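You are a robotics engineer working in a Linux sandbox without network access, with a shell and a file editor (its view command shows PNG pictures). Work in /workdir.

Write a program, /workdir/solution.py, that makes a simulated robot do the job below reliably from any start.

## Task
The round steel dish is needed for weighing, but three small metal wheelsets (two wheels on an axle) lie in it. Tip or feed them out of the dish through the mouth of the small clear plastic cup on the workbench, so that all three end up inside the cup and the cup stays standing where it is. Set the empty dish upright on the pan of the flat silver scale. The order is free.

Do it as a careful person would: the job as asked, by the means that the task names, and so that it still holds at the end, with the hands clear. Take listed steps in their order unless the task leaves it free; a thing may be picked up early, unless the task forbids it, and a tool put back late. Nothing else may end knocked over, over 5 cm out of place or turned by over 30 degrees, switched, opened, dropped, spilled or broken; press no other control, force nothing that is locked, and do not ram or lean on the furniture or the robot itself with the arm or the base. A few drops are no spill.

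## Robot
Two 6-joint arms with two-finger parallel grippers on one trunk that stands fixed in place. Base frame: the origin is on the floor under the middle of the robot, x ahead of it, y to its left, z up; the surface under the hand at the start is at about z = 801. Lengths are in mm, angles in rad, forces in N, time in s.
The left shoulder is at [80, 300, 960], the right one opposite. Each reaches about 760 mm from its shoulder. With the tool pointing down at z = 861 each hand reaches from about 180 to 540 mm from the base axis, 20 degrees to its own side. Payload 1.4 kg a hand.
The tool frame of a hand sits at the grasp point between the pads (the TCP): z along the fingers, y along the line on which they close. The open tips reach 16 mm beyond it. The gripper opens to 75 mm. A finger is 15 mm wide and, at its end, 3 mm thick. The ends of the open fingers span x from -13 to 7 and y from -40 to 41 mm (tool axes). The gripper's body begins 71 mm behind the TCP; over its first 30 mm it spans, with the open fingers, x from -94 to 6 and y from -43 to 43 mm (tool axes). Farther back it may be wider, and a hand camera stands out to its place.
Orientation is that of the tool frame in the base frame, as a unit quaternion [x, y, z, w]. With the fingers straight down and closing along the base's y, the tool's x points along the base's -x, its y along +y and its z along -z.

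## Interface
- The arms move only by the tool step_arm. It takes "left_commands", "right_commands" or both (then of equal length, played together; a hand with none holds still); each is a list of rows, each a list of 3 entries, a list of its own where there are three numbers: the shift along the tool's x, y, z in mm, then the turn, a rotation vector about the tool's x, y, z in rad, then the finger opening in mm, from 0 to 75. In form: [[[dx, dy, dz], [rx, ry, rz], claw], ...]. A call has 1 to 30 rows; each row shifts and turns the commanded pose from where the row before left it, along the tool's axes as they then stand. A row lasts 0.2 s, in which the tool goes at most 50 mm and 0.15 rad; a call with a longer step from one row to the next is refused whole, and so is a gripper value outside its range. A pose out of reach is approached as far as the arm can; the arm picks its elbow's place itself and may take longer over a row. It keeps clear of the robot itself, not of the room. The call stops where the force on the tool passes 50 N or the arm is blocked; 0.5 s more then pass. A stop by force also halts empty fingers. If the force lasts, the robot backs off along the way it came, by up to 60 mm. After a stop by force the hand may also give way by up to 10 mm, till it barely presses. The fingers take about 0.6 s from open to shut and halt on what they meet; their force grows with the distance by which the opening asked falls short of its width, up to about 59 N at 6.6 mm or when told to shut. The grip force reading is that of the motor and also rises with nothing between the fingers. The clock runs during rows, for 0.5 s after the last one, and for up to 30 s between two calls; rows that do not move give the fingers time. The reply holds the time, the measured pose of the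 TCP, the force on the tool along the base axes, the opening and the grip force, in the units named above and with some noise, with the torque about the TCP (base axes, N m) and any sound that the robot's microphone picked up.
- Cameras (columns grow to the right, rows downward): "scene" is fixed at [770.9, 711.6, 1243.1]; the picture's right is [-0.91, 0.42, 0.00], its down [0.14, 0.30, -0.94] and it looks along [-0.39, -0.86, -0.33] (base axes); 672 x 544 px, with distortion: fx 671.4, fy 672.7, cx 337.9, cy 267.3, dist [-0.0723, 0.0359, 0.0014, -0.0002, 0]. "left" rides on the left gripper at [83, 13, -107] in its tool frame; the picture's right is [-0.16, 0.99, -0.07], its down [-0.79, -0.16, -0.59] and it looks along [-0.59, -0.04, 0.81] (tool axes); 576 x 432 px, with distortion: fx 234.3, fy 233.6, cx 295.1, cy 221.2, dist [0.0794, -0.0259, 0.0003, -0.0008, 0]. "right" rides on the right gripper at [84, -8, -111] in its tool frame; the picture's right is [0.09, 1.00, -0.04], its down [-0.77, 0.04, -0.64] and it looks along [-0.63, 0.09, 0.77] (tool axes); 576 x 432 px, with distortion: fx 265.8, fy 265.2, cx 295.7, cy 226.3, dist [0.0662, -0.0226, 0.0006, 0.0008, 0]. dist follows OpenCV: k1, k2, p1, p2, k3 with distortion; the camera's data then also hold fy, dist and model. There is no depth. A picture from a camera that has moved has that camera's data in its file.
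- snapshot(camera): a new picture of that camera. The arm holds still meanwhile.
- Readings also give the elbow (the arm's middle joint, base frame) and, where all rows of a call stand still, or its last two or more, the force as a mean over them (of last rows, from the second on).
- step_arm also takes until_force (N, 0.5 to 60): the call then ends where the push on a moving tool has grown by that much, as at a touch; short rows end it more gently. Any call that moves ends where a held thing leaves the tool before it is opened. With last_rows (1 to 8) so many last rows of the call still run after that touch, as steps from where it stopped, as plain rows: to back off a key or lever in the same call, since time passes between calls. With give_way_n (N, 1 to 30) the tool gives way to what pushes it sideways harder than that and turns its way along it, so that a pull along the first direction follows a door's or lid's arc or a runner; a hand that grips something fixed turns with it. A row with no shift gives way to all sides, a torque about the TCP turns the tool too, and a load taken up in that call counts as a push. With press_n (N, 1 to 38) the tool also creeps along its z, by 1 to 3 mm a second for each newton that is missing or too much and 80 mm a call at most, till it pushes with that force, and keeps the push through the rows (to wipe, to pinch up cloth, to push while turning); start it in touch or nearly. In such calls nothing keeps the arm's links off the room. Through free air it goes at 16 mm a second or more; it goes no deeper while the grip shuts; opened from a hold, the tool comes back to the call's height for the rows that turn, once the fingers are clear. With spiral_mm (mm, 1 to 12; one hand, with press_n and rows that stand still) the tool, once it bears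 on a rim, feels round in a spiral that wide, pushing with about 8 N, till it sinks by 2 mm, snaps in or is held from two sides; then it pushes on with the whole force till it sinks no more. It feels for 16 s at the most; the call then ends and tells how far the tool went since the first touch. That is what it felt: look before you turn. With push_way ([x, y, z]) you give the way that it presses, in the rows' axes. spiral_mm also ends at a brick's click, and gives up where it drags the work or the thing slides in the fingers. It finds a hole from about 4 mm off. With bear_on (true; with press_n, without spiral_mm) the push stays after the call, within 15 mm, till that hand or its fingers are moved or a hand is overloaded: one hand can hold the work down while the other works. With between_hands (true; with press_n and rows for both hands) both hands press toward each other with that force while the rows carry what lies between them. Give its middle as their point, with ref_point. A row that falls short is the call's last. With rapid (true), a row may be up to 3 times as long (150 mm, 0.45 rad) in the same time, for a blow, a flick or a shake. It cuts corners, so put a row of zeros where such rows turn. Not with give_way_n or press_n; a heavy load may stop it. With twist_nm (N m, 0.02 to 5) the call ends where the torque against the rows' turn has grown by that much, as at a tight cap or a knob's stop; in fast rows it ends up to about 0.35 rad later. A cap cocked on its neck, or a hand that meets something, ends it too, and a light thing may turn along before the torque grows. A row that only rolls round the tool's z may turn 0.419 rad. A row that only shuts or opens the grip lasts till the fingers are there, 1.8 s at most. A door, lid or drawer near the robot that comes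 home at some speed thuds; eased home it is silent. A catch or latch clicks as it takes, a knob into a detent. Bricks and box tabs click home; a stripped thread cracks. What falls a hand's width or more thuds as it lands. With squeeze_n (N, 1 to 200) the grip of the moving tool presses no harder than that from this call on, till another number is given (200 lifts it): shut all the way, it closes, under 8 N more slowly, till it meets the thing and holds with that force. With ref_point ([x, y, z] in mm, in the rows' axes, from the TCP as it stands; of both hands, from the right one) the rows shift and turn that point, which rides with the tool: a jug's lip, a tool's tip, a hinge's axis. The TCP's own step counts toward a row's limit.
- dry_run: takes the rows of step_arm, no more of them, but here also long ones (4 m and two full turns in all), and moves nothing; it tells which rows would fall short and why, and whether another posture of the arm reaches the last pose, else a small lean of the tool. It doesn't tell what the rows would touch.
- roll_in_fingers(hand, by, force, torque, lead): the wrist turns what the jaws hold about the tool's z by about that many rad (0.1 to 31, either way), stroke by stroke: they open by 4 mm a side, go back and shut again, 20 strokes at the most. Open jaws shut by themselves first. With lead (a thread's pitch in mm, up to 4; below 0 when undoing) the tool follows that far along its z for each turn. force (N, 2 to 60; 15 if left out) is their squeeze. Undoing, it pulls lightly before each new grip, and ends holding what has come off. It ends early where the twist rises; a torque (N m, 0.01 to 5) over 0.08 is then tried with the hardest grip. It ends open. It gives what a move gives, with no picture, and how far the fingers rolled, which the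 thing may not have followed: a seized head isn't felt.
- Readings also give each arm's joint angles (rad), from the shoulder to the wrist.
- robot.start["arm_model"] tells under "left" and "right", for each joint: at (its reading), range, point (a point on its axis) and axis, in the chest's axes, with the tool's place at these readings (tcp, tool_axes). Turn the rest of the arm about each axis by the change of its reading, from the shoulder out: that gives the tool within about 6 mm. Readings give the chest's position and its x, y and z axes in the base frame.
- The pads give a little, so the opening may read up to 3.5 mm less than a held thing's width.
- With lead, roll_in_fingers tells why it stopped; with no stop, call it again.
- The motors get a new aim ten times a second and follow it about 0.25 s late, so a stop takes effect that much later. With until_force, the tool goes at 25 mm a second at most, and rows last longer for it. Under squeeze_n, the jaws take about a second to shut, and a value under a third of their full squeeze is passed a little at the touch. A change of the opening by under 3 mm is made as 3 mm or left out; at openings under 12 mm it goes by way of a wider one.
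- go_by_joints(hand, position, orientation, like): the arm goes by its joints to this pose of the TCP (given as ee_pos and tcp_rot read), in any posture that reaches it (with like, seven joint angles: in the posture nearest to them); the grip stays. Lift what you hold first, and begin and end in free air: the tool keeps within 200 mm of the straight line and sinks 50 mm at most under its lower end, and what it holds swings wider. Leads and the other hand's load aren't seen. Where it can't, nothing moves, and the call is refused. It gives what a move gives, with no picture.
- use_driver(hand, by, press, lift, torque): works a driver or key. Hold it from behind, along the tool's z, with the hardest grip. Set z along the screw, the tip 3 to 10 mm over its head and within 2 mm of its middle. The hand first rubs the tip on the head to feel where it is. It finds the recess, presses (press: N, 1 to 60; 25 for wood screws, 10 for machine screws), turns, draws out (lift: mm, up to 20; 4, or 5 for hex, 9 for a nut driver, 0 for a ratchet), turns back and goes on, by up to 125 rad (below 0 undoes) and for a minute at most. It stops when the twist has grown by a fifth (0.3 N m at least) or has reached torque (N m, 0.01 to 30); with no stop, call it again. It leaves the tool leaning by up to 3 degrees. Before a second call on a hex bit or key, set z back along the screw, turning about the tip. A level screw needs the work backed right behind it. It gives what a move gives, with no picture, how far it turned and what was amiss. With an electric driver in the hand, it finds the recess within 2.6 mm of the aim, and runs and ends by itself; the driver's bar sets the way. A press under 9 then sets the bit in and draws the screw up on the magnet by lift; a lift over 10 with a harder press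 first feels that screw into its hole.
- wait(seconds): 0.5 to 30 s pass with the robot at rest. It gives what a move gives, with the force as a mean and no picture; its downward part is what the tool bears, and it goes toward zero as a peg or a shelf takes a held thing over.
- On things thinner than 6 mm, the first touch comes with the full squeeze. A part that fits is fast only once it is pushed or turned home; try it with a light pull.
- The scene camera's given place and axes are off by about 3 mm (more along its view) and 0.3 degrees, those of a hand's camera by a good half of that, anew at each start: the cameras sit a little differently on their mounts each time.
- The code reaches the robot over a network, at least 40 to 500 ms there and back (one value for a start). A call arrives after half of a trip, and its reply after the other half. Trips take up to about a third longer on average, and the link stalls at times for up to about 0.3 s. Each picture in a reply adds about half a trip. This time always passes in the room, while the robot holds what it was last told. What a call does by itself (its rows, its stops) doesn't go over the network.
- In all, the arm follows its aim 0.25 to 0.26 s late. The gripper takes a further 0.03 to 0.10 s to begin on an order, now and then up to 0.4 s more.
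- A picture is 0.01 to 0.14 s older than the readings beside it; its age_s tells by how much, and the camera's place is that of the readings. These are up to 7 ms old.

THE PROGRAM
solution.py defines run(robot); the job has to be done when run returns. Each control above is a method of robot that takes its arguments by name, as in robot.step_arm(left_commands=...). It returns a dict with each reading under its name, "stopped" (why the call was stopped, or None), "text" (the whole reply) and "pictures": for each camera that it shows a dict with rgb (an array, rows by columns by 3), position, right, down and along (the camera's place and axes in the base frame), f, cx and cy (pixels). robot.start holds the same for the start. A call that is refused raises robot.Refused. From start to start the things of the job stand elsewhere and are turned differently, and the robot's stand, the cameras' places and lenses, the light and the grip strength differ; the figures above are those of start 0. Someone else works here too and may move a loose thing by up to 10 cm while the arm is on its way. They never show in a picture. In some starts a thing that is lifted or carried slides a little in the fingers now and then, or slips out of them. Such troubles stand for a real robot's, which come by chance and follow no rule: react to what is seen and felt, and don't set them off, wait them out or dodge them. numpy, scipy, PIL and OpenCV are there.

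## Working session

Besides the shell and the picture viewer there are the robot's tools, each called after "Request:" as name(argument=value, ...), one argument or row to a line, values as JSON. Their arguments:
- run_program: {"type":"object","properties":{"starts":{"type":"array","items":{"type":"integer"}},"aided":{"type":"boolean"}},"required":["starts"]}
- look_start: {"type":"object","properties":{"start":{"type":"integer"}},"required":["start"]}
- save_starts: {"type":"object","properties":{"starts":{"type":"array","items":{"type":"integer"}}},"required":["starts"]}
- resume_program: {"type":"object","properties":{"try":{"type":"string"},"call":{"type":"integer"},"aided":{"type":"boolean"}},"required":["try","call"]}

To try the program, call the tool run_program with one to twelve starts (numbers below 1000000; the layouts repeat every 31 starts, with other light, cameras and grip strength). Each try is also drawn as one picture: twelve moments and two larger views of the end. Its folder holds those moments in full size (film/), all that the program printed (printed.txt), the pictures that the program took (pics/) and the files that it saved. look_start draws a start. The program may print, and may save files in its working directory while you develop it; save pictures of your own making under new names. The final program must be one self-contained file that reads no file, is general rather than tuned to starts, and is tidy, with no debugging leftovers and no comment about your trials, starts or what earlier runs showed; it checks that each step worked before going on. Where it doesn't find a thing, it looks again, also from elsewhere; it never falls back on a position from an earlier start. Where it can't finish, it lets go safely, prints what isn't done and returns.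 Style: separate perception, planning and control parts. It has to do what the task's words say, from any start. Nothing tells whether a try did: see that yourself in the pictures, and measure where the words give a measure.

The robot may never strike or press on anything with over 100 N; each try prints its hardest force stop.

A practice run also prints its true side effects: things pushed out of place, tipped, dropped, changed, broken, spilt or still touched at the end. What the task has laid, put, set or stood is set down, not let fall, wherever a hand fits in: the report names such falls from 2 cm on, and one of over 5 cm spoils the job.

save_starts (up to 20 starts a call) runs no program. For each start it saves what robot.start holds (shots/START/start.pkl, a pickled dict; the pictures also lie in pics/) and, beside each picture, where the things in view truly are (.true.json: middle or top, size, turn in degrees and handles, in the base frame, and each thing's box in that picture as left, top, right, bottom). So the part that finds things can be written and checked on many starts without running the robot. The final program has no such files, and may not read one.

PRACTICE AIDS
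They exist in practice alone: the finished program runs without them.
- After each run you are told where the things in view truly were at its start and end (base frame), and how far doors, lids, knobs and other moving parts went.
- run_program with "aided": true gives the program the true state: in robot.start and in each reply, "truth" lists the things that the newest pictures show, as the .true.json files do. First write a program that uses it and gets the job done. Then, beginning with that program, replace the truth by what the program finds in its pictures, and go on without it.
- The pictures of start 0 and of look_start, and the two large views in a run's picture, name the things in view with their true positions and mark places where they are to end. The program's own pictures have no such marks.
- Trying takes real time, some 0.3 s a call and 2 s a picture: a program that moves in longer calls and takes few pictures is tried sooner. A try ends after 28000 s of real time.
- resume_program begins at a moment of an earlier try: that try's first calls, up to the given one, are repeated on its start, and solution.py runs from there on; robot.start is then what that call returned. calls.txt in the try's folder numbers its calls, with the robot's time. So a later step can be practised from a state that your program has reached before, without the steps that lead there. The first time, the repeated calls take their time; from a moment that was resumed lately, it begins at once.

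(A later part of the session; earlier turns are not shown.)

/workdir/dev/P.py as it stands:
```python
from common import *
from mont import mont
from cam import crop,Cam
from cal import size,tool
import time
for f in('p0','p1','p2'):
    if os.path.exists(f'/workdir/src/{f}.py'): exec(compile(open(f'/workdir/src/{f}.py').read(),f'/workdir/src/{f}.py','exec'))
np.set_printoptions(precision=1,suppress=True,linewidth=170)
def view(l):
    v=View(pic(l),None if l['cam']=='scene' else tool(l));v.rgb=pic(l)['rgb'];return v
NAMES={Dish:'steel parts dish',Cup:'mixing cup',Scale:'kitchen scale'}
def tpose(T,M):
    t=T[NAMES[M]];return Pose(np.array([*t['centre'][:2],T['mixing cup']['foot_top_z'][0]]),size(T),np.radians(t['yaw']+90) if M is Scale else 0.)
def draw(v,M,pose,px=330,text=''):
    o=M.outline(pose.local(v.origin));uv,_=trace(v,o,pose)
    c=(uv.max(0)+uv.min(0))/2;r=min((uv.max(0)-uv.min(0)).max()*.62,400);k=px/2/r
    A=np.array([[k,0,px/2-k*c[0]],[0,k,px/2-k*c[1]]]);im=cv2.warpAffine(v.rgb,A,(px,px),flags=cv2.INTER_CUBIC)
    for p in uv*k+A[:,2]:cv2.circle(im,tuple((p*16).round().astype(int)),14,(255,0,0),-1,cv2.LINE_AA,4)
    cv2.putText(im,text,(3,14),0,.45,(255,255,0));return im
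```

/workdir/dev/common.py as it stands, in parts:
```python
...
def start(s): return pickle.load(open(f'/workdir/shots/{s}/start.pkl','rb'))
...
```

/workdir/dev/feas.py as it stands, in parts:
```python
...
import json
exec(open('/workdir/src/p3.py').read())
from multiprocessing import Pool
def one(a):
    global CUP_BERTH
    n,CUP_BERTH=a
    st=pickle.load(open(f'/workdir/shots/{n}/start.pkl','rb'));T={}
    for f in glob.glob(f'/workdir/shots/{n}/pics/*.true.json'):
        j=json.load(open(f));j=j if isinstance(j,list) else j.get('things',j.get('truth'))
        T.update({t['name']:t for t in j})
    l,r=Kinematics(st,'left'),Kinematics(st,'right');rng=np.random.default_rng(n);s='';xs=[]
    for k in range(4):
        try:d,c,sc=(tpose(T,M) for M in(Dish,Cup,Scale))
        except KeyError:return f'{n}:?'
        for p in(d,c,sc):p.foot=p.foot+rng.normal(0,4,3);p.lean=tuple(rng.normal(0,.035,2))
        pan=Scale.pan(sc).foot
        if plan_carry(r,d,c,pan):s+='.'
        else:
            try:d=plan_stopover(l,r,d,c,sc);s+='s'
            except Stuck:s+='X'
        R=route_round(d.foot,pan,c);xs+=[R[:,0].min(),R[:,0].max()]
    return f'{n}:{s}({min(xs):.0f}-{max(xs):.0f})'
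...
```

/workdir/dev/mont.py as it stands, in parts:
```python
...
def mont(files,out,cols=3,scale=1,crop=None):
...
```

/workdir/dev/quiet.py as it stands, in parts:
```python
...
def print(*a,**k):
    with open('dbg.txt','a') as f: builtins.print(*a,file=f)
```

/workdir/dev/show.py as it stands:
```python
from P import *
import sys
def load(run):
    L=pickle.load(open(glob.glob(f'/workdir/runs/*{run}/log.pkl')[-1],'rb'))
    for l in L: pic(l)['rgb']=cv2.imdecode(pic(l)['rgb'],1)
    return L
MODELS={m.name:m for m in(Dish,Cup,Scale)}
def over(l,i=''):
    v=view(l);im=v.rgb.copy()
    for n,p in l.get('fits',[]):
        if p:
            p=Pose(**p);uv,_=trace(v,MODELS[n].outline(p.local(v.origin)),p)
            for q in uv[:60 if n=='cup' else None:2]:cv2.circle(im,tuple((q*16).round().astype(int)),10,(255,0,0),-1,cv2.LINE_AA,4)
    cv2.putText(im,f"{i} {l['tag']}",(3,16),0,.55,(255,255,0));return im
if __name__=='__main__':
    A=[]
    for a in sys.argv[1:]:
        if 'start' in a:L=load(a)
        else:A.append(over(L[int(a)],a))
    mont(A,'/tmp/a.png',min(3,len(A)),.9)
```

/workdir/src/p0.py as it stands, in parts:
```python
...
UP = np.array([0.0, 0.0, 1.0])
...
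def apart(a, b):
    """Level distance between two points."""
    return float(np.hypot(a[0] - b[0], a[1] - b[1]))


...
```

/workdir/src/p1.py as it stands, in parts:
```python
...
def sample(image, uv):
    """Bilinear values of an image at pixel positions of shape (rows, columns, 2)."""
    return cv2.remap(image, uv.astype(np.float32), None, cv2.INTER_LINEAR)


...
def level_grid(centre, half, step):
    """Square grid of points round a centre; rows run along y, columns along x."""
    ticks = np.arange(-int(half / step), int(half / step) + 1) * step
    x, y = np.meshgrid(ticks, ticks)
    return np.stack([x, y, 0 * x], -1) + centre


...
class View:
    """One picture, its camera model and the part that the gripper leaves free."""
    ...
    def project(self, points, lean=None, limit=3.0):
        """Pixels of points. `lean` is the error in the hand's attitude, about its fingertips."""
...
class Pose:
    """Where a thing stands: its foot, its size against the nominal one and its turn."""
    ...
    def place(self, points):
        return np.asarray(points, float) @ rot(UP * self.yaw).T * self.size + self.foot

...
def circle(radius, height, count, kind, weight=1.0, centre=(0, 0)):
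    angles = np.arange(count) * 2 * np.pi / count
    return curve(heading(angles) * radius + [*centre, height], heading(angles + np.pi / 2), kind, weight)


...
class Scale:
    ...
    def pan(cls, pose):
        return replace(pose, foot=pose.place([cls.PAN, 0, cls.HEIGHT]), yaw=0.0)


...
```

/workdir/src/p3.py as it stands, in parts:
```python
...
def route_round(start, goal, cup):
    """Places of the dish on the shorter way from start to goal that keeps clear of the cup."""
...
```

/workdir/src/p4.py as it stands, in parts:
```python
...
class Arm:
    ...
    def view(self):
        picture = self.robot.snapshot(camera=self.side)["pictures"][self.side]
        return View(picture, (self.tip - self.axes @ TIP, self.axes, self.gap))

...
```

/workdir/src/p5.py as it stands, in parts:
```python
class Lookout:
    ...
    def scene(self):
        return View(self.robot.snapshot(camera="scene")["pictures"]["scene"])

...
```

Request:
run_program(
  starts=[50026,50005,50014,50023,50030,50031,50027,50025,50021,50029,50012,50009],
)

```text
start 50026: the program ran to its end; ended at 256 s after 159 calls; force stops 0; side effects: none; picture: runs/029_start50026/film.png
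truly, at the start (base frame, mm): spare wheelset middle [468.0, 202.0, 760.0], turned -77.0 degrees; mixing cup middle [455.0, 17.0, 766.0], turned -28.0 degrees; spare wheelset middle [479.0, 150.0, 760.0], turned -77.0 degrees; spare wheelset middle [436.0, 168.0, 760.0], turned -77.0 degrees; steel parts dish middle [460.0, 173.0, 762.0], turned -77.0 degrees; kitchen scale pan top [479.0, -234.0, 759.0], turned -92.0 degrees; kitchen scale tare button middle [379.0, -282.0, 760.0], slid to -0.0 (shut 0.0, open 2.0); kitchen scale middle [462.0, -233.0, 750.0], turned -92.0 degrees
truly, at the end (base frame, mm): spare wheelset middle [461.0, 19.0, 751.0], turned -6.0 degrees; mixing cup middle [455.0, 18.0, 766.0], turned -28.0 degrees; spare wheelset middle [458.0, 16.0, 752.0], turned -63.0 degrees; spare wheelset middle [452.0, 22.0, 754.0], turned -169.0 degrees; steel parts dish middle [481.0, -236.0, 779.0], turned -113.0 degrees; kitchen scale pan top [479.0, -234.0, 759.0], turned -92.0 degrees; kitchen scale tare button middle [379.0, -282.0, 760.0], slid to -0.0 (shut 0.0, open 2.0); kitchen scale middle [462.0, -233.0, 750.0], turned -92.0 degrees
truly, parts that move: kitchen scale tare button slides from 0 (shut) to 2 (open) mm: -0 at the start, -0 to -0 on the way, -0 at the end; motor flywheel turns from 0 (shut) to 360 (open) degrees: 0 at the start, 0 to 0 on the way, 0 at the end; harness socket turns from -25 (shut) to 90 (open) degrees: -25 at the start, -25 to -25 on the way, -25 at the end; wire harness turns from -100 (shut) to 0 (open) degrees: -0 at the start, -0 to -0 on the way, -0 at the end; rear truck turns from 0 (shut) to 4 (open) degrees: 0 at the start, 0 to 0 on the way, 0 at the end; top pedestal drawer slides from 0 (shut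) to 431 (open) mm: 0 at the start, 0 to 0 on the way, 0 at the end; rear coupler turns from 0 (shut) to 18 (open) degrees: 0 at the start, 0 to 0 on the way, 0 at the end; front truck turns from 0 (shut) to 4 (open) degrees: -0 at the start, -0 to -0 on the way, -0 at the end

start 50005: the program ran to its end; ended at 209 s after 153 calls; force stops 0; side effects: none; picture: runs/029_start50005/film.png
truly, at the start (base frame, mm): spare wheelset middle [470.0, 235.0, 773.0], turned -79.0 degrees; mixing cup middle [487.0, 66.0, 779.0], turned 11.0 degrees; spare wheelset middle [480.0, 183.0, 773.0], turned -79.0 degrees; spare wheelset middle [438.0, 202.0, 773.0], turned -79.0 degrees; steel parts dish middle [461.0, 206.0, 775.0], turned -79.0 degrees; kitchen scale pan top [487.0, -172.0, 772.0], turned -77.0 degrees; kitchen scale tare button middle [402.0, -246.0, 773.0], slid to -0.0 (shut 0.0, open 2.0); kitchen scale middle [470.0, -176.0, 763.0], turned -77.0 degrees; steel probe middle [590.0, 480.0, 757.0], turned -76.0 degrees
truly, at the end (base frame, mm): spare wheelset middle [489.0, 61.0, 764.0], turned -156.0 degrees; mixing cup middle [487.0, 65.0, 779.0], turned 11.0 degrees; spare wheelset middle [480.0, 62.0, 764.0], turned -154.0 degrees; spare wheelset middle [492.0, 69.0, 764.0], turned 33.0 degrees; steel parts dish middle [494.0, -175.0, 792.0], turned -121.0 degrees; kitchen scale pan top [487.0, -172.0, 772.0], turned -77.0 degrees; kitchen scale tare button middle [402.0, -246.0, 773.0], slid to -0.0 (shut 0.0, open 2.0); kitchen scale middle [470.0, -176.0, 763.0], turned -77.0 degrees
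truly, parts that move: kitchen scale tare button slides from 0 (shut) to 2 (open) mm: -0 at the start, -0 to -0 on the way, -0 at the end; motor flywheel turns from 0 (shut) to 360 (open) degrees: 0 at the start, 0 to 0 on the way, 0 at the end; harness socket turns from -25 (shut) to 90 (open) degrees: -25 at the start, -25 to -25 on the way, -25 at the end; wire harness turns from -100 (shut) to 0 (open) degrees: -0 at the start, -0 to -0 on the way, -0 at the end; rear truck turns from 0 (shut) to 4 (open) degrees: 0 at the start, 0 to 0 on the way, 0 at the end; rear coupler turns from 0 (shut) to 18 (open) degrees: 0 at the start, 0 to 0 on the way, 0 at the end; top pedestal drawer slides from 0 (shut) to 435 (open) mm: 0 at the start, 0 to 0 on the way, 0 at the end; front truck turns from 0 (shut) to 4 (open) degrees: -0 at the start, -0 to -0 on the way, -0 at the end

start 50014: the program ran to its end; ended at 293 s after 198 calls; force stops 0; side effects: none; picture: runs/029_start50014/film.png
truly, at the start (base frame, mm): spare wheelset middle [493.0, 264.0, 835.0], turned -93.0 degrees; mixing cup middle [480.0, 105.0, 841.0], turned 63.0 degrees; spare wheelset middle [490.0, 206.0, 835.0], turned -93.0 degrees; spare wheelset middle [450.0, 237.0, 835.0], turned -93.0 degrees; steel parts dish middle [476.0, 235.0, 836.0], turned -93.0 degrees; kitchen scale pan top [510.0, -171.0, 833.0], turned -89.0 degrees; kitchen scale tare button middle [404.0, -231.0, 834.0], slid to -0.0 (shut 0.0, open 2.0); kitchen scale middle [492.0, -172.0, 824.0], turned -89.0 degrees; steel probe middle [605.0, 524.0, 817.0], turned -105.0 degrees; rear truck middle [746.0, 507.0, 842.0], turned to 0.0 degrees (shut 0.0, open 4.0); orange motor lead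 middle [715.0, 564.0, 875.0], turned to 0.0 degrees (shut 0.0, open 40.0); soldering iron cord middle [776.0, -140.0, 819.0]; sound decoder middle [721.0, 573.0, 876.0], turned -70.0 degrees; motor flywheel middle [720.0, 575.0, 860.0], turned to 0.0 degrees (shut 0.0, open 360.0); locomotive chassis middle [722.0, 570.0, 856.0], turned -70.0 degrees; second stand right roller middle [705.0, 617.0, 828.0], turned to 0.1 degrees (shut 0.0, open 360.0)
truly, at the end (base frame, mm): spare wheelset middle [480.0, 112.0, 824.0], turned -79.0 degrees; mixing cup middle [482.0, 104.0, 841.0], turned 63.0 degrees; spare wheelset middle [481.0, 98.0, 826.0], turned -91.0 degrees; spare wheelset middle [478.0, 97.0, 824.0], turned 72.0 degrees; steel parts dish middle [516.0, -172.0, 855.0], turned -150.0 degrees; kitchen scale pan top [510.0, -171.0, 833.0], turned -89.0 degrees; kitchen scale tare button middle [404.0, -231.0, 834.0], slid to -0.0 (shut 0.0, open 2.0); kitchen scale middle [492.0, -172.0, 824.0], turned -89.0 degrees
truly, parts that move: kitchen scale tare button slides from 0 (shut) to 2 (open) mm: -0 at the start, -0 to -0 on the way, -0 at the end; rear truck turns from 0 (shut) to 4 (open) degrees: 0 at the start, 0 to 0 on the way, 0 at the end; orange motor lead turns from 0 (shut) to 40 (open) degrees: 0 at the start, 0 to 0 on the way, 0 at the end; motor flywheel turns from 0 (shut) to 360 (open) degrees: 0 at the start, 0 to 0 on the way, 0 at the end; second stand right roller turns from 0 (shut) to 360 (open) degrees: 0.1 at the start, 0.1 to 0.1 on the way, 0.1 at the end; rear coupler turns from 0 (shut) to 18 (open) degrees: 0 at the start, 0 to 0 on the way, 0 at the end; rear truck trailing wheelset turns from 0 (shut) to 360 (open) degrees: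 0 at the start, 0 to 0 on the way, 0 at the end; top pedestal drawer slides from 0 (shut) to 473 (open) mm: 0 at the start, 0 to 0 on the way, 0 at the end

start 50023: the program ran to its end; ended at 281 s after 180 calls; force stops 0; side effects: none; picture: runs/029_start50023/film.png
truly, at the start (base frame, mm): spare wheelset middle [524.0, 213.0, 865.0], turned -73.0 degrees; mixing cup middle [482.0, -29.0, 871.0], turned -176.0 degrees; spare wheelset middle [541.0, 156.0, 865.0], turned -73.0 degrees; spare wheelset middle [492.0, 172.0, 865.0], turned -73.0 degrees; steel parts dish middle [517.0, 180.0, 866.0], turned -73.0 degrees; kitchen scale pan top [493.0, -244.0, 863.0], turned -100.0 degrees; kitchen scale tare button middle [372.0, -281.0, 864.0], slid to -0.0 (shut 0.0, open 2.0); kitchen scale middle [474.0, -240.0, 854.0], turned -100.0 degrees; soldering iron cord middle [754.0, -248.0, 848.0]; steel probe middle [729.0, 503.0, 847.0], turned -87.0 degrees; soldering iron middle [817.0, -117.0, 884.0], turned -1.0 degrees; sound decoder middle [803.0, 485.0, 908.0], turned -77.0 degrees; locomotive chassis middle [803.0, 482.0, 887.0], turned -77.0 degrees; motor flywheel middle [802.0, 487.0, 891.0], turned to 0.0 degrees (shut 0.0, open 360.0)
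truly, at the end (base frame, mm): spare wheelset middle [487.0, -29.0, 854.0], turned -90.0 degrees; mixing cup middle [483.0, -32.0, 871.0], turned -176.0 degrees; spare wheelset middle [476.0, -32.0, 860.0], turned -135.0 degrees; steel parts dish middle [499.0, -242.0, 886.0], turned -112.0 degrees; kitchen scale pan top [493.0, -244.0, 863.0], turned -100.0 degrees; kitchen scale tare button middle [372.0, -281.0, 864.0], slid to -0.0 (shut 0.0, open 2.0); kitchen scale middle [474.0, -240.0, 854.0], turned -100.0 degrees
truly, parts that move: kitchen scale tare button slides from 0 (shut) to 2 (open) mm: -0 at the start, -0 to -0 on the way, -0 at the end; motor flywheel turns from 0 (shut) to 360 (open) degrees: 0 at the start, 0 to 0 on the way, 0 at the end; rear coupler turns from 0 (shut) to 18 (open) degrees: -0 at the start, -0 to -0 on the way, -0 at the end; rear truck turns from 0 (shut) to 4 (open) degrees: 0 at the start, 0 to 0 on the way, 0 at the end; orange motor lead turns from 0 (shut) to 40 (open) degrees: 0 at the start, 0 to 0 on the way, 0 at the end; top pedestal drawer slides from 0 (shut) to 487 (open) mm: 0 at the start, 0 to 0 on the way, 0 at the end; wire harness turns from -100 (shut) to 0 (open) degrees: -0 at the start, -0 to -0 on the way, -0 at the end; harness socket turns from -25 (shut) to 90 (open) degrees: -25 at the start, -25 to -25 on the way, -25 at the end

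start 50030: the program ran to its end; ended at 214 s after 149 calls; force stops 0; side effects: none; picture: runs/029_start50030/film.png
truly, at the start (base frame, mm): spare wheelset middle [461.0, 232.0, 863.0], turned -84.0 degrees; mixing cup middle [479.0, -46.0, 869.0], turned -164.0 degrees; spare wheelset middle [467.0, 173.0, 863.0], turned -84.0 degrees; spare wheelset middle [422.0, 198.0, 863.0], turned -84.0 degrees; steel parts dish middle [448.0, 201.0, 864.0], turned -84.0 degrees; kitchen scale pan top [453.0, -211.0, 861.0], turned -90.0 degrees; kitchen scale tare button middle [342.0, -271.0, 862.0], slid to -0.0 (shut 0.0, open 2.0); kitchen scale middle [434.0, -212.0, 851.0], turned -90.0 degrees; soldering iron cord middle [689.0, -211.0, 846.0]; steel probe middle [634.0, 499.0, 845.0], turned -34.0 degrees; soldering iron middle [754.0, -108.0, 882.0], turned 0.0 degrees; soldering iron stand middle [772.0, -107.0, 867.0], turned -90.0 degrees
truly, at the end (base frame, mm): spare wheelset middle [478.0, -51.0, 852.0], turned -155.0 degrees; mixing cup middle [486.0, -47.0, 869.0], turned -166.0 degrees; spare wheelset middle [496.0, -49.0, 856.0], turned 2.0 degrees; spare wheelset middle [486.0, -52.0, 852.0], turned -155.0 degrees; steel parts dish middle [463.0, -216.0, 883.0], turned -127.0 degrees; kitchen scale pan top [453.0, -211.0, 861.0], turned -90.0 degrees; kitchen scale tare button middle [342.0, -271.0, 862.0], slid to -0.0 (shut 0.0, open 2.0); kitchen scale middle [434.0, -212.0, 851.0], turned -90.0 degrees
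truly, parts that move: kitchen scale tare button slides from 0 (shut) to 2 (open) mm: -0 at the start, -0 to -0 on the way, -0 at the end; motor flywheel turns from 0 (shut) to 360 (open) degrees: 0 at the start, 0 to 0 on the way, 0 at the end; rear coupler turns from 0 (shut) to 18 (open) degrees: -0 at the start, -0 to -0 on the way, -0 at the end; rear truck turns from 0 (shut) to 4 (open) degrees: 0 at the start, 0 to 0 on the way, 0 at the end; wire harness turns from -100 (shut) to 0 (open) degrees: -0 at the start, -0 to -0 on the way, -0 at the end; second stand right roller turns from 0 (shut) to 360 (open) degrees: 0.1 at the start, 0.1 to 0.1 on the way, 0.1 at the end; harness socket turns from -25 (shut) to 90 (open) degrees: -25 at the start, -25 to -25 on the way, -25 at the end; orange motor lead turns from 0 (shut) to 40 (open) degrees: 0 at the start, 0 to 0 on the way, 0 at the end

start 50031: the program ran to its end; ended at 305 s after 182 calls; force stops 0; side effects: none; picture: runs/029_start50031/film.png
truly, at the start (base frame, mm): spare wheelset middle [417.0, 238.0, 733.0], turned -79.0 degrees; mixing cup middle [360.0, 110.0, 738.0], turned -103.0 degrees; spare wheelset middle [427.0, 187.0, 733.0], turned -79.0 degrees; spare wheelset middle [385.0, 205.0, 733.0], turned -79.0 degrees; steel parts dish middle [408.0, 210.0, 734.0], turned -79.0 degrees; kitchen scale pan top [435.0, -137.0, 732.0], turned -75.0 degrees; kitchen scale tare button middle [354.0, -211.0, 733.0], slid to -0.0 (shut 0.0, open 2.0); kitchen scale middle [419.0, -141.0, 723.0], turned -75.0 degrees; sound decoder middle [660.0, 490.0, 770.0], turned -74.0 degrees; rear truck middle [678.0, 430.0, 740.0], turned to 0.0 degrees (shut 0.0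, open 4.0); steel probe middle [599.0, 513.0, 718.0], turned -71.0 degrees; motor flywheel middle [660.0, 492.0, 756.0], turned to 0.0 degrees (shut 0.0, open 360.0); wire harness middle [651.0, 529.0, 785.0], turned to -0.0 degrees (shut -100.0, open 0.0); roller stand middle [681.0, 418.0, 724.0], turned -74.0 degrees; locomotive chassis middle [661.0, 487.0, 752.0], turned -74.0 degrees; roller stand middle [673.0, 446.0, 724.0], turned -74.0 degrees
truly, at the end (base frame, mm): spare wheelset middle [352.0, 102.0, 724.0], turned -114.0 degrees; mixing cup middle [355.0, 109.0, 738.0], turned -105.0 degrees; spare wheelset middle [353.0, 112.0, 724.0], turned -131.0 degrees; spare wheelset middle [359.0, 114.0, 724.0], turned -131.0 degrees; steel parts dish middle [443.0, -138.0, 751.0], turned -110.0 degrees; kitchen scale pan top [435.0, -137.0, 732.0], turned -75.0 degrees; kitchen scale tare button middle [354.0, -211.0, 733.0], slid to -0.0 (shut 0.0, open 2.0); kitchen scale middle [419.0, -141.0, 723.0], turned -75.0 degrees
truly, parts that move: kitchen scale tare button slides from 0 (shut) to 2 (open) mm: -0 at the start, -0 to -0 on the way, -0 at the end; rear truck turns from 0 (shut) to 4 (open) degrees: 0 at the start, 0 to 0 on the way, 0 at the end; motor flywheel turns from 0 (shut) to 360 (open) degrees: 0 at the start, 0 to 0 on the way, 0 at the end; wire harness turns from -100 (shut) to 0 (open) degrees: -0 at the start, -0 to -0 on the way, -0 at the end; rear coupler turns from 0 (shut) to 18 (open) degrees: 0 at the start, 0 to 0 on the way, 0 at the end; top pedestal drawer slides from 0 (shut) to 421 (open) mm: 0 at the start, 0 to 0 on the way, 0 at the end; orange motor lead turns from 0 (shut) to 40 (open) degrees: 0 at the start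, 0 to 0 on the way, 0 at the end; rear truck trailing wheelset turns from 0 (shut) to 360 (open) degrees: 0 at the start, 0 to 0 on the way, 0 at the end

start 50027: the program ran to its end; ended at 215 s after 155 calls; force stops 0; side effects: none; picture: runs/029_start50027/film.png
truly, at the start (base frame, mm): spare wheelset middle [502.0, 215.0, 820.0], turned -83.0 degrees; mixing cup middle [420.0, -23.0, 825.0], turned -5.0 degrees; spare wheelset middle [508.0, 158.0, 820.0], turned -83.0 degrees; spare wheelset middle [464.0, 182.0, 820.0], turned -83.0 degrees; steel parts dish middle [490.0, 185.0, 821.0], turned -83.0 degrees; kitchen scale pan top [444.0, -251.0, 818.0], turned -113.0 degrees; kitchen scale middle [427.0, -244.0, 809.0], turned -113.0 degrees; kitchen scale tare button middle [324.0, -262.0, 819.0], slid to -0.0 (shut 0.0, open 2.0); soldering iron cord middle [697.0, -230.0, 804.0]; soldering iron middle [768.0, -126.0, 838.0], turned -4.0 degrees; roller stand middle [799.0, 370.0, 809.0], turned -80.0 degrees; sound decoder middle [784.0, 451.0, 861.0], turned -80.0 degrees; motor flywheel middle [784.0, 453.0, 845.0], turned to 0.0 degrees (shut 0.0, open 360.0); locomotive chassis middle [785.0, 448.0, 841.0], turned -80.0 degrees; soldering iron stand middle [786.0, -126.0, 824.0], turned -94.0 degrees; wire harness middle [779.0, 495.0, 877.0], turned to -0.0 degrees (shut -100.0, open 0.0)
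truly, at the end (base frame, mm): spare wheelset middle [429.0, -32.0, 809.0], turned -53.0 degrees; mixing cup middle [424.0, -25.0, 825.0], turned -3.0 degrees; spare wheelset middle [421.0, -19.0, 811.0], turned -172.0 degrees; spare wheelset middle [424.0, -20.0, 809.0], turned 15.0 degrees; steel parts dish middle [454.0, -255.0, 840.0], turned -128.0 degrees; kitchen scale pan top [444.0, -251.0, 818.0], turned -113.0 degrees; kitchen scale tare button middle [324.0, -262.0, 819.0], slid to -0.0 (shut 0.0, open 2.0); kitchen scale middle [427.0, -244.0, 809.0], turned -113.0 degrees
truly, parts that move: kitchen scale tare button slides from 0 (shut) to 2 (open) mm: -0 at the start, -0 to -0 on the way, -0 at the end; motor flywheel turns from 0 (shut) to 360 (open) degrees: 0 at the start, 0 to 0 on the way, 0 at the end; wire harness turns from -100 (shut) to 0 (open) degrees: -0 at the start, -0 to -0 on the way, -0 at the end; harness socket turns from -25 (shut) to 90 (open) degrees: -25 at the start, -25 to -25 on the way, -25 at the end; rear truck turns from 0 (shut) to 4 (open) degrees: 0 at the start, 0 to 0 on the way, 0 at the end; second stand right roller turns from 0 (shut) to 360 (open) degrees: -0.3 at the start, -0.3 to -0.3 on the way, -0.3 at the end; top pedestal drawer slides from 0 (shut) to 466 (open) mm: 0 at the start, 0 to 0 on the way, 0 at the end; rear coupler turns from 0 (shut) to 18 (open) degrees: 0 at the start, 0 to 0 on the way, 0 at the end

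start 50025: the program ran to its end; ended at 236 s after 168 calls; force stops 0; side effects: none; picture: runs/029_start50025/film.png
truly, at the start (base frame, mm): spare wheelset middle [528.0, 189.0, 832.0], turned -100.0 degrees; mixing cup middle [388.0, -41.0, 838.0], turned -57.0 degrees; spare wheelset middle [518.0, 132.0, 832.0], turned -100.0 degrees; spare wheelset middle [482.0, 168.0, 832.0], turned -100.0 degrees; steel parts dish middle [508.0, 163.0, 834.0], turned -100.0 degrees; kitchen scale pan top [503.0, -261.0, 831.0], turned -79.0 degrees; kitchen scale tare button middle [407.0, -337.0, 832.0], slid to -0.0 (shut 0.0, open 2.0); kitchen scale middle [485.0, -265.0, 821.0], turned -79.0 degrees; steel probe middle [692.0, 453.0, 815.0], turned -55.0 degrees; soldering iron cord middle [743.0, -240.0, 816.0]; sound decoder middle [771.0, 463.0, 874.0], turned -75.0 degrees; motor flywheel middle [770.0, 465.0, 858.0], turned to 0.0 degrees (shut 0.0, open 360.0); locomotive chassis middle [772.0, 460.0, 853.0], turned -75.0 degrees; roller stand middle [793.0, 382.0, 821.0], turned -75.0 degrees; wire harness middle [761.0, 508.0, 890.0], turned to -0.0 degrees (shut -100.0, open 0.0); harness socket middle [760.0, 513.0, 904.0], turned to -25.0 degrees (shut -25.0, open 90.0)
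truly, at the end (base frame, mm): spare wheelset middle [398.0, -45.0, 822.0], turned -123.0 degrees; mixing cup middle [392.0, -46.0, 838.0], turned -56.0 degrees; spare wheelset middle [397.0, -43.0, 824.0], turned 131.0 degrees; spare wheelset middle [384.0, -50.0, 822.0], turned 32.0 degrees; steel parts dish middle [514.0, -267.0, 852.0], turned -143.0 degrees; kitchen scale pan top [503.0, -261.0, 831.0], turned -79.0 degrees; kitchen scale tare button middle [407.0, -337.0, 832.0], slid to -0.0 (shut 0.0, open 2.0); kitchen scale middle [485.0, -265.0, 821.0], turned -79.0 degrees
truly, parts that move: kitchen scale tare button slides from 0 (shut) to 2 (open) mm: -0 at the start, -0 to -0 on the way, -0 at the end; motor flywheel turns from 0 (shut) to 360 (open) degrees: 0 at the start, 0 to 0 on the way, 0 at the end; wire harness turns from -100 (shut) to 0 (open) degrees: -0 at the start, -0 to -0 on the way, -0 at the end; harness socket turns from -25 (shut) to 90 (open) degrees: -25 at the start, -25 to -25 on the way, -25 at the end; rear truck turns from 0 (shut) to 4 (open) degrees: 0 at the start, 0 to 0 on the way, 0 at the end; rear coupler turns from 0 (shut) to 18 (open) degrees: -0 at the start, -0 to -0 on the way, -0 at the end; top pedestal drawer slides from 0 (shut) to 473 (open) mm: 0 at the start, 0 to 0 on the way, 0 at the end; rear truck trailing wheelset turns from 0 (shut) to 360 (open) degrees: 0 at the start, 0 to 0 on the way, 0 at the end

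start 50021: the program ran to its end; ended at 223 s after 144 calls; force stops 0; side effects: none; picture: runs/029_start50021/film.png
truly, at the start (base frame, mm): spare wheelset middle [518.0, 183.0, 855.0], turned -74.0 degrees; mixing cup middle [450.0, -4.0, 861.0], turned -14.0 degrees; spare wheelset middle [534.0, 126.0, 855.0], turned -74.0 degrees; spare wheelset middle [485.0, 143.0, 855.0], turned -74.0 degrees; steel parts dish middle [511.0, 150.0, 857.0], turned -74.0 degrees; kitchen scale pan top [471.0, -267.0, 854.0], turned -89.0 degrees; kitchen scale tare button middle [363.0, -328.0, 855.0], slid to -0.0 (shut 0.0, open 2.0); kitchen scale middle [452.0, -268.0, 844.0], turned -89.0 degrees; soldering iron cord middle [738.0, -255.0, 839.0]; soldering iron middle [805.0, -149.0, 874.0], turned -3.0 degrees; rear truck middle [832.0, 376.0, 863.0], turned to 0.0 degrees (shut 0.0, open 4.0); roller stand middle [834.0, 363.0, 844.0], turned -80.0 degrees; roller stand middle [828.0, 395.0, 844.0], turned -80.0 degrees; soldering iron stand middle [823.0, -150.0, 860.0], turned -93.0 degrees; locomotive chassis middle [819.0, 443.0, 877.0], turned -80.0 degrees
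truly, at the end (base frame, mm): spare wheelset middle [444.0, -2.0, 845.0], turned -26.0 degrees; mixing cup middle [452.0, -6.0, 861.0], turned -14.0 degrees; spare wheelset middle [459.0, -6.0, 845.0], turned -175.0 degrees; spare wheelset middle [454.0, -13.0, 848.0], turned -129.0 degrees; steel parts dish middle [477.0, -269.0, 876.0], turned -115.0 degrees; kitchen scale pan top [471.0, -267.0, 854.0], turned -89.0 degrees; kitchen scale tare button middle [363.0, -328.0, 855.0], slid to -0.0 (shut 0.0, open 2.0); kitchen scale middle [452.0, -268.0, 844.0], turned -89.0 degrees
truly, parts that move: kitchen scale tare button slides from 0 (shut) to 2 (open) mm: -0 at the start, -0 to -0 on the way, -0 at the end; rear truck turns from 0 (shut) to 4 (open) degrees: 0 at the start, 0 to 0 on the way, 0 at the end; motor flywheel turns from 0 (shut) to 360 (open) degrees: 0 at the start, 0 to 0 on the way, 0 at the end; orange motor lead turns from 0 (shut) to 40 (open) degrees: 0 at the start, 0 to 0 on the way, 0 at the end; top pedestal drawer slides from 0 (shut) to 482 (open) mm: 0 at the start, 0 to 0 on the way, 0 at the end; front truck turns from 0 (shut) to 4 (open) degrees: -0 at the start, -0 to -0 on the way, -0 at the end; rear coupler turns from 0 (shut) to 18 (open) degrees: 0 at the start, 0 to 0 on the way, 0 at the end

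start 50029: the program ran to its end; ended at 259 s after 163 calls; force stops 0; side effects: none; picture: runs/029_start50029/film.png
truly, at the start (base frame, mm): spare wheelset middle [498.0, 203.0, 822.0], turned -83.0 degrees; mixing cup middle [415.0, -85.0, 828.0], turned 37.0 degrees; spare wheelset middle [504.0, 146.0, 822.0], turned -83.0 degrees; spare wheelset middle [460.0, 170.0, 822.0], turned -83.0 degrees; steel parts dish middle [486.0, 173.0, 823.0], turned -83.0 degrees; kitchen scale pan top [504.0, -241.0, 820.0], turned -78.0 degrees; kitchen scale tare button middle [411.0, -318.0, 821.0], slid to -0.0 (shut 0.0, open 2.0); kitchen scale middle [486.0, -245.0, 811.0], turned -78.0 degrees; steel probe middle [679.0, 385.0, 804.0], turned -115.0 degrees; soldering iron cord middle [754.0, -258.0, 806.0]; sound decoder middle [754.0, 464.0, 863.0], turned -73.0 degrees; rear truck middle [773.0, 398.0, 829.0], turned to 0.0 degrees (shut 0.0, open 4.0); motor flywheel middle [753.0, 466.0, 847.0], turned to 0.0 degrees (shut 0.0, open 360.0); locomotive chassis middle [754.0, 461.0, 843.0], turned -73.0 degrees; roller stand middle [768.0, 416.0, 811.0], turned -73.0 degrees; roller stand middle [777.0, 385.0, 811.0], turned -73.0 degrees
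truly, at the end (base frame, mm): spare wheelset middle [420.0, -90.0, 811.0], turned 172.0 degrees; mixing cup middle [416.0, -86.0, 828.0], turned 36.0 degrees; spare wheelset middle [412.0, -81.0, 815.0], turned -152.0 degrees; spare wheelset middle [418.0, -91.0, 813.0], turned -20.0 degrees; steel parts dish middle [517.0, -243.0, 842.0], turned -130.0 degrees; kitchen scale pan top [504.0, -241.0, 820.0], turned -78.0 degrees; kitchen scale tare button middle [411.0, -318.0, 821.0], slid to -0.0 (shut 0.0, open 2.0); kitchen scale middle [486.0, -245.0, 811.0], turned -78.0 degrees
truly, parts that move: kitchen scale tare button slides from 0 (shut) to 2 (open) mm: -0 at the start, -0 to -0 on the way, -0 at the end; rear truck turns from 0 (shut) to 4 (open) degrees: 0 at the start, 0 to 0 on the way, 0 at the end; motor flywheel turns from 0 (shut) to 360 (open) degrees: 0 at the start, 0 to 0 on the way, 0 at the end; harness socket turns from -25 (shut) to 90 (open) degrees: -25 at the start, -25 to -25 on the way, -25 at the end; wire harness turns from -100 (shut) to 0 (open) degrees: -0 at the start, -0 to -0 on the way, -0 at the end; rear coupler turns from 0 (shut) to 18 (open) degrees: -0 at the start, -0 to -0 on the way, -0 at the end; top pedestal drawer slides from 0 (shut) to 467 (open) mm: 0 at the start, 0 to 0 on the way, 0 at the end; second stand right roller turns from 0 (shut) to 360 (open) degrees: 0.1 at the start, 0.1 to 0.1 on the way, 0.1 at the end

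start 50012: the program ran to its end; ended at 208 s after 148 calls; force stops 0; side effects: none; picture: runs/029_start50012/film.png
truly, at the start (base frame, mm): spare wheelset middle [476.0, 243.0, 861.0], turned -78.0 degrees; mixing cup middle [452.0, 35.0, 867.0], turned 56.0 degrees; spare wheelset middle [489.0, 184.0, 861.0], turned -78.0 degrees; spare wheelset middle [441.0, 204.0, 861.0], turned -78.0 degrees; steel parts dish middle [467.0, 210.0, 863.0], turned -78.0 degrees; kitchen scale pan top [487.0, -214.0, 859.0], turned -83.0 degrees; kitchen scale tare button middle [384.0, -287.0, 861.0], slid to -0.0 (shut 0.0, open 2.0); kitchen scale middle [468.0, -217.0, 850.0], turned -83.0 degrees; soldering iron cord middle [741.0, -209.0, 845.0]; steel probe middle [696.0, 445.0, 843.0], turned -103.0 degrees; soldering iron middle [807.0, -84.0, 880.0], turned 3.0 degrees
truly, at the end (base frame, mm): spare wheelset middle [459.0, 39.0, 850.0], turned 24.0 degrees; mixing cup middle [451.0, 35.0, 867.0], turned 57.0 degrees; spare wheelset middle [447.0, 40.0, 850.0], turned -132.0 degrees; spare wheelset middle [446.0, 29.0, 850.0], turned -123.0 degrees; steel parts dish middle [496.0, -217.0, 882.0], turned -122.0 degrees; kitchen scale pan top [487.0, -214.0, 859.0], turned -83.0 degrees; kitchen scale tare button middle [384.0, -287.0, 861.0], slid to -0.0 (shut 0.0, open 2.0); kitchen scale middle [468.0, -217.0, 850.0], turned -83.0 degrees
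truly, parts that move: kitchen scale tare button slides from 0 (shut) to 2 (open) mm: -0 at the start, -0 to -0 on the way, -0 at the end; rear truck turns from 0 (shut) to 4 (open) degrees: 0 at the start, 0 to 0 on the way, 0 at the end; motor flywheel turns from 0 (shut) to 360 (open) degrees: -0 at the start, -0 to -0 on the way, -0 at the end; rear truck trailing wheelset turns from 0 (shut) to 360 (open) degrees: 0 at the start, 0 to 0 on the way, 0 at the end; top pedestal drawer slides from 0 (shut) to 489 (open) mm: 0 at the start, 0 to 0 on the way, 0 at the end; rear coupler turns from 0 (shut) to 18 (open) degrees: 0 at the start, 0 to 0 on the way, 0 at the end; wire harness turns from -100 (shut) to 0 (open) degrees: -0 at the start, -0 to -0 on the way, -0 at the end; second stand right roller turns from 0 (shut) to 360 (open) degrees: 0.1 at the start, 0.1 to 0.1 on the way, 0.1 at the end

start 50009: the program ran to its end; ended at 240 s after 149 calls; force stops 0; side effects: none; picture: runs/029_start50009/film.png
truly, at the start (base frame, mm): spare wheelset middle [429.0, 205.0, 826.0], turned -103.0 degrees; mixing cup middle [437.0, 33.0, 832.0], turned -129.0 degrees; spare wheelset middle [416.0, 149.0, 826.0], turned -103.0 degrees; spare wheelset middle [382.0, 187.0, 826.0], turned -103.0 degrees; steel parts dish middle [407.0, 181.0, 827.0], turned -103.0 degrees; kitchen scale pan top [460.0, -231.0, 824.0], turned -84.0 degrees; kitchen scale tare button middle [360.0, -297.0, 825.0], slid to -0.0 (shut 0.0, open 2.0); kitchen scale middle [442.0, -233.0, 815.0], turned -84.0 degrees; steel probe middle [556.0, 435.0, 808.0], turned -81.0 degrees; soldering iron cord middle [691.0, -213.0, 810.0]; rear truck middle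 [677.0, 440.0, 833.0], turned to 0.0 degrees (shut 0.0, open 4.0); roller stand middle [682.0, 427.0, 815.0], turned -71.0 degrees; sound decoder middle [655.0, 505.0, 867.0], turned -71.0 degrees; motor flywheel middle [654.0, 507.0, 851.0], turned to 0.0 degrees (shut 0.0, open 360.0); locomotive chassis middle [656.0, 502.0, 847.0], turned -71.0 degrees; wire harness middle [642.0, 548.0, 883.0], turned to -0.0 degrees (shut -100.0, open 0.0)
truly, at the end (base frame, mm): spare wheelset middle [431.0, 31.0, 815.0], turned 11.0 degrees; mixing cup middle [440.0, 32.0, 832.0], turned -129.0 degrees; spare wheelset middle [439.0, 37.0, 815.0], turned 179.0 degrees; spare wheelset middle [448.0, 34.0, 815.0], turned -168.0 degrees; steel parts dish middle [472.0, -229.0, 846.0], turned -151.0 degrees; kitchen scale pan top [460.0, -231.0, 824.0], turned -84.0 degrees; kitchen scale tare button middle [360.0, -297.0, 825.0], slid to -0.0 (shut 0.0, open 2.0); kitchen scale middle [442.0, -233.0, 815.0], turned -84.0 degrees; steel probe middle [556.0, 435.0, 808.0], turned -81.0 degrees; wire harness middle [642.0, 548.0, 883.0], turned to -0.0 degrees (shut -100.0, open 0.0); sound decoder middle [655.0, 505.0, 867.0], turned -71.0 degrees; motor flywheel middle [654.0, 507.0, 851.0], turned to 0.0 degrees (shut 0.0, open 360.0); locomotive chassis middle [656.0, 502.0, 847.0], turned -71.0 degrees; front truck middle [632.0, 570.0, 833.0], turned to -0.0 degrees (shut 0.0, open 4.0); rear truck middle [677.0, 440.0, 833.0], turned to 0.0 degrees (shut 0.0, open 4.0)
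truly, parts that move: kitchen scale tare button slides from 0 (shut) to 2 (open) mm: -0 at the start, -0 to -0 on the way, -0 at the end; rear truck turns from 0 (shut) to 4 (open) degrees: 0 at the start, 0 to 0 on the way, 0 at the end; motor flywheel turns from 0 (shut) to 360 (open) degrees: 0 at the start, 0 to 0 on the way, 0 at the end; wire harness turns from -100 (shut) to 0 (open) degrees: -0 at the start, -0 to -0 on the way, -0 at the end; harness socket turns from -25 (shut) to 90 (open) degrees: -25 at the start, -25 to -25 on the way, -25 at the end; front truck turns from 0 (shut) to 4 (open) degrees: -0 at the start, -0 to -0 on the way, -0 at the end; front truck trailing wheelset turns from 0 (shut) to 360 (open) degrees: -0 at the start, -0 to -0 on the way, -0 at the end; rear coupler turns from 0 (shut) to 18 (open) degrees: 0 at the start, 0 to 0 on the way, 0 at the end
```

```bash
cd /workdir && python dev/sum.py 029; cat runs/029_*/printed.txt
```

```text
50005 : (z2 -13,-3) (z0 -4,-0) g9.2 (z2 ) g9.2 (z3 -8,-1) g9.2 carry {'dish': 0.87, 'cup': 0.73, 'scale': 0.6} 
50009 : (z6 -10,-4) (z1 -6,-3) g10.0 (z1 -8,-2) g10.0 (z1 ) g10.0 carry {'dish': 0.83, 'cup': 0.68, 'scale': 0.64} 
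50012 : (z-2 -3,-2) g10.8 (z-2 -4,1) g10.8 (z-2 -4,-0) g10.8 carry {'dish': 0.76, 'cup': 0.73, 'scale': 0.62} 
50014 : (z6 -11,-3) (z1 -7,-2) g10.1 (z2 -8,-1) g10.1 (z3 ) g10.1 nocarry carry carry {'dish': 0.83, 'cup': 0.72, 'scale': 0.52} 
50021 : (z2 -10,-2) g10.3 (z3 -7,-0) g10.3 (z2 -8,-0) g10.3 carry {'dish': 0.84, 'cup': 0.72, 'scale': 0.67} 
50023 : (z3 -8,-2) g10.7 (z2 -8,-1) g10.5 (z1 -8,-2) g10.5 nocarry carry carry {'dish': 0.76, 'cup': 0.69, 'scale': 0.58} 
50025 : (z5 -12,-3) (z1 -5,-2) g10.2 (z3 -11,-2) (z0 -8,1) g10.2 (z3 -11,-0) (z0 -6,-0) g10.2 carry {'dish': 0.82, 'cup': 0.67, 'scale': 0.7} 
50026 : (z-2 -5,-3) g9.3 (z-1 -4,-0) g9.3 (z-0 -3,-2) g9.3 carry {'dish': 0.88, 'cup': 0.68, 'scale': 0.61} 
50027 : (z0 -8,-3) g9.9 (z0 -4,-1) g9.9 (z-1 -2,-1) g9.9 carry {'dish': 0.86, 'cup': 0.76, 'scale': 0.64} 
50029 : (z1 -8,-4) g10.1 (z-0 -3,-1) g10.1 (z-1 -2,-2) (z0 -3,-1) g10.1 carry {'dish': 0.83, 'cup': 0.66, 'scale': 0.62} 
50030 : (z0 -5,-1) g10.9 (z-1 -6,-1) g10.7 (z-1 -6,1) g10.9 carry {'dish': 0.81, 'cup': 0.75, 'scale': 0.7} 
50031 : (z-3 -5,-2) g9.1 (z-2 -3,-1) g8.8 (z-2 -2,-0) g8.8 carry STOP stopped in row 5 (right hand): the held thing left the tool; the @c127 carry {'dish': 0.86, 'cup': 0.69, 'scale': 0.78} 
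```

```bash
cd /workdir && grep -B9 -A6 STOP runs/029_start50031/dbg.txt | cut -c1-170; cd dev; cat > nudge.py <<'EOF'
from show import *
from collections import defaultdict
D=defaultdict(list)
for d in sorted(glob.glob('/workdir/runs/0*')):
    if int(d.split('/')[-1][:3]) not in(17,24,27,28):continue
    L=pickle.load(open(d+'/log.pkl','rb'));last=None;n=0
    for l in L:
        T={t['name']:t for t in l['truth']}
        if 'mixing cup' not in T:continue
        c=np.array(T['mixing cup']['centre'][:2]);tag=l['tag'].split('<')[1];n+=tag=='enter_cup'
        if last is not None and (apart(c,last[0])>.5 or 'enter_cup' in(tag,last[1])):D[last[1],tag,min(n,3)].append(apart(c,last[0]))
        last=c,tag
for k,v in sorted(D.items()):print(k,len(v),np.mean(v).round(1),np.max(v).round(1))
EOF
python nudge.py; cat > cupshots.py <<'EOF'
from show import *
A=[]
for run in sys.argv[1:]:
    L=load(run)
    for a,l in zip(L,L[1:]):
        if 'enter_cup' in a['tag'] and 'inspect' in l['tag']:
            v=view(l);p=Pose(**dict(l['fits'])['cup']);c=v.project(p.place(UP*12),p.lean)
            k=4.2;M=np.array([[k,0,130-k*c[0]],[0,k,130-k*c[1]]])
            A.append(cv2.normalize(cv2.warpAffine(v.rgb,M,(260,260),flags=cv2.INTER_CUBIC),None,0,255,cv2.NORM_MINMAX))
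mont(A,'/tmp/a.png',3,1)
EOF
python cupshots.py 029_start50023
```

```text
   r c121 t196 turn_joints<nudge [409.5 153.8 762.1] err [ -9.6 -20.1 -35.3] tilt21 F [ 2.  3. -5.] gap 2.4 
PIC 30 right c122 view<carry<move_dish
held [408.4 213.3 739.2] s0.898 yaw0 lean[ 0.  -1.4] sc0.90 off [-48.6 -34.2  22.9]
   r c123 t199 turn_joints<nudge [407.4 154.1 776.7] err [ -4.7 -13.1 -25.6] tilt22 F [ 8.  8. -4.] gap 2.4 
PIC 31 right c124 view<carry<move_dish
held [406.1 212.1 752.4] s0.898 yaw0 lean[ 0.7 -1.1] sc0.90 off [-47.3 -33.6  24.3]
   r c125 t202 turn_joints<nudge [451.8 129.3 784.3] err [ -6.4 -10.9 -13.8] tilt23 F [-8. -7. -2.] gap 2.4 
PIC 32 right c126 view<carry<move_dish
held [456.2 187.1 761.8] s0.898 yaw0 lean[ 1.8 -1.4] sc0.91 off [-47.6 -33.1  22.6]
   r c127 t206 turn_joints<nudge [475.3  78.5 790. ] err [-0. -0. -0.] tilt26 F [ 0. -0.  0.] gap 0.0 STOP stopped in row 5 (right hand): the held thing left the tool; th
   r c128 t208 let_go<set_down [475.3  78.6 790. ] err [-0.   0.1 -0. ] tilt26 F [-0.  0. -0.] gap 0.0 
   r c129 t209 let_go<set_down [475.1  78.8 790.1] err [-0.2  0.3  0.1] tilt26 F [-0. -0. -0.] gap 24.1 
   r c130 t211 shift<let_go [468.1  69.  822.1] err [ 0.   1.6 -6.8] tilt26 F [ 8.  5. -0.] gap 24.1 
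anchor
   r c132 t215 travel<look_at [ 386.7 -145.4  870.4] err [ 0.5  4.7 -2.4] tilt0 F [ 4.  2. -1.] gap 74.9 
PIC 33 right c133 view<look_at<inspect
('enter_cup', 'look_at', 1) 25 1.8 5.4
('enter_cup', 'look_at', 2) 25 0.9 2.2
('enter_cup', 'look_at', 3) 25 0.4 2.0
('release', 'enter_cup', 1) 25 0.1 1.4
('release', 'enter_cup', 2) 25 0.0 0.0
('release', 'enter_cup', 3) 25 0.0 0.0
```

View /tmp/a.png

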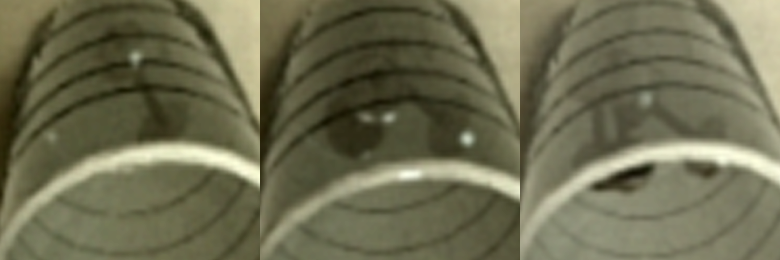

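```bash
cd /workdir/dev && cat > edge.py <<'EOF'
from show import *
import json
exec(open('/workdir/src/p3.py').read())
A=[]
for n in (2,4,7,11,14,27,29,20):
    st=pickle.load(open(f'/workdir/shots/{n}/start.pkl','rb'));T={}
    for f in glob.glob(f'/workdir/shots/{n}/pics/*.true.json'):
        j=json.load(open(f));j=j if isinstance(j,list) else j.get('things',j.get('truth'))
        T.update({t['name']:t for t in j})
    d,c,sc=(tpose(T,M) for M in(Dish,Cup,Scale));pan=Scale.pan(sc).foot
    runs=[r for r in sorted(glob.glob('/workdir/runs/02[3589]*')) if int(r.split('start')[1])%31==n and os.path.exists(r+'/log.pkl')]
    p=pic(load(runs[-1].split('/')[-1])[0]) if runs else st['pictures']['scene']
    v=View(p);o=np.array([480,0,c.foot[2]]);G=level_grid(o,330,2)
    im=sample(np.ascontiguousarray(p['rgb']),v.project(G))
    R=route_round(d.foot,pan,c);px=lambda q:tuple(int(x) for x in (q-o)[:2]/2+165)
    for q in R:cv2.circle(im,px(q),1,(255,0,0),-1)
    for q in(R[R[:,0].argmin()],R[R[:,0].argmax()]):cv2.circle(im,px(q),int(65*d.size/2),(255,255,0),1)
    cv2.putText(im,str(n),(3,16),0,.6,(255,255,0));A.append(im)
mont(A,'/tmp/a.png',4,1)
EOF
python edge.py
```

```text
(no output)
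```

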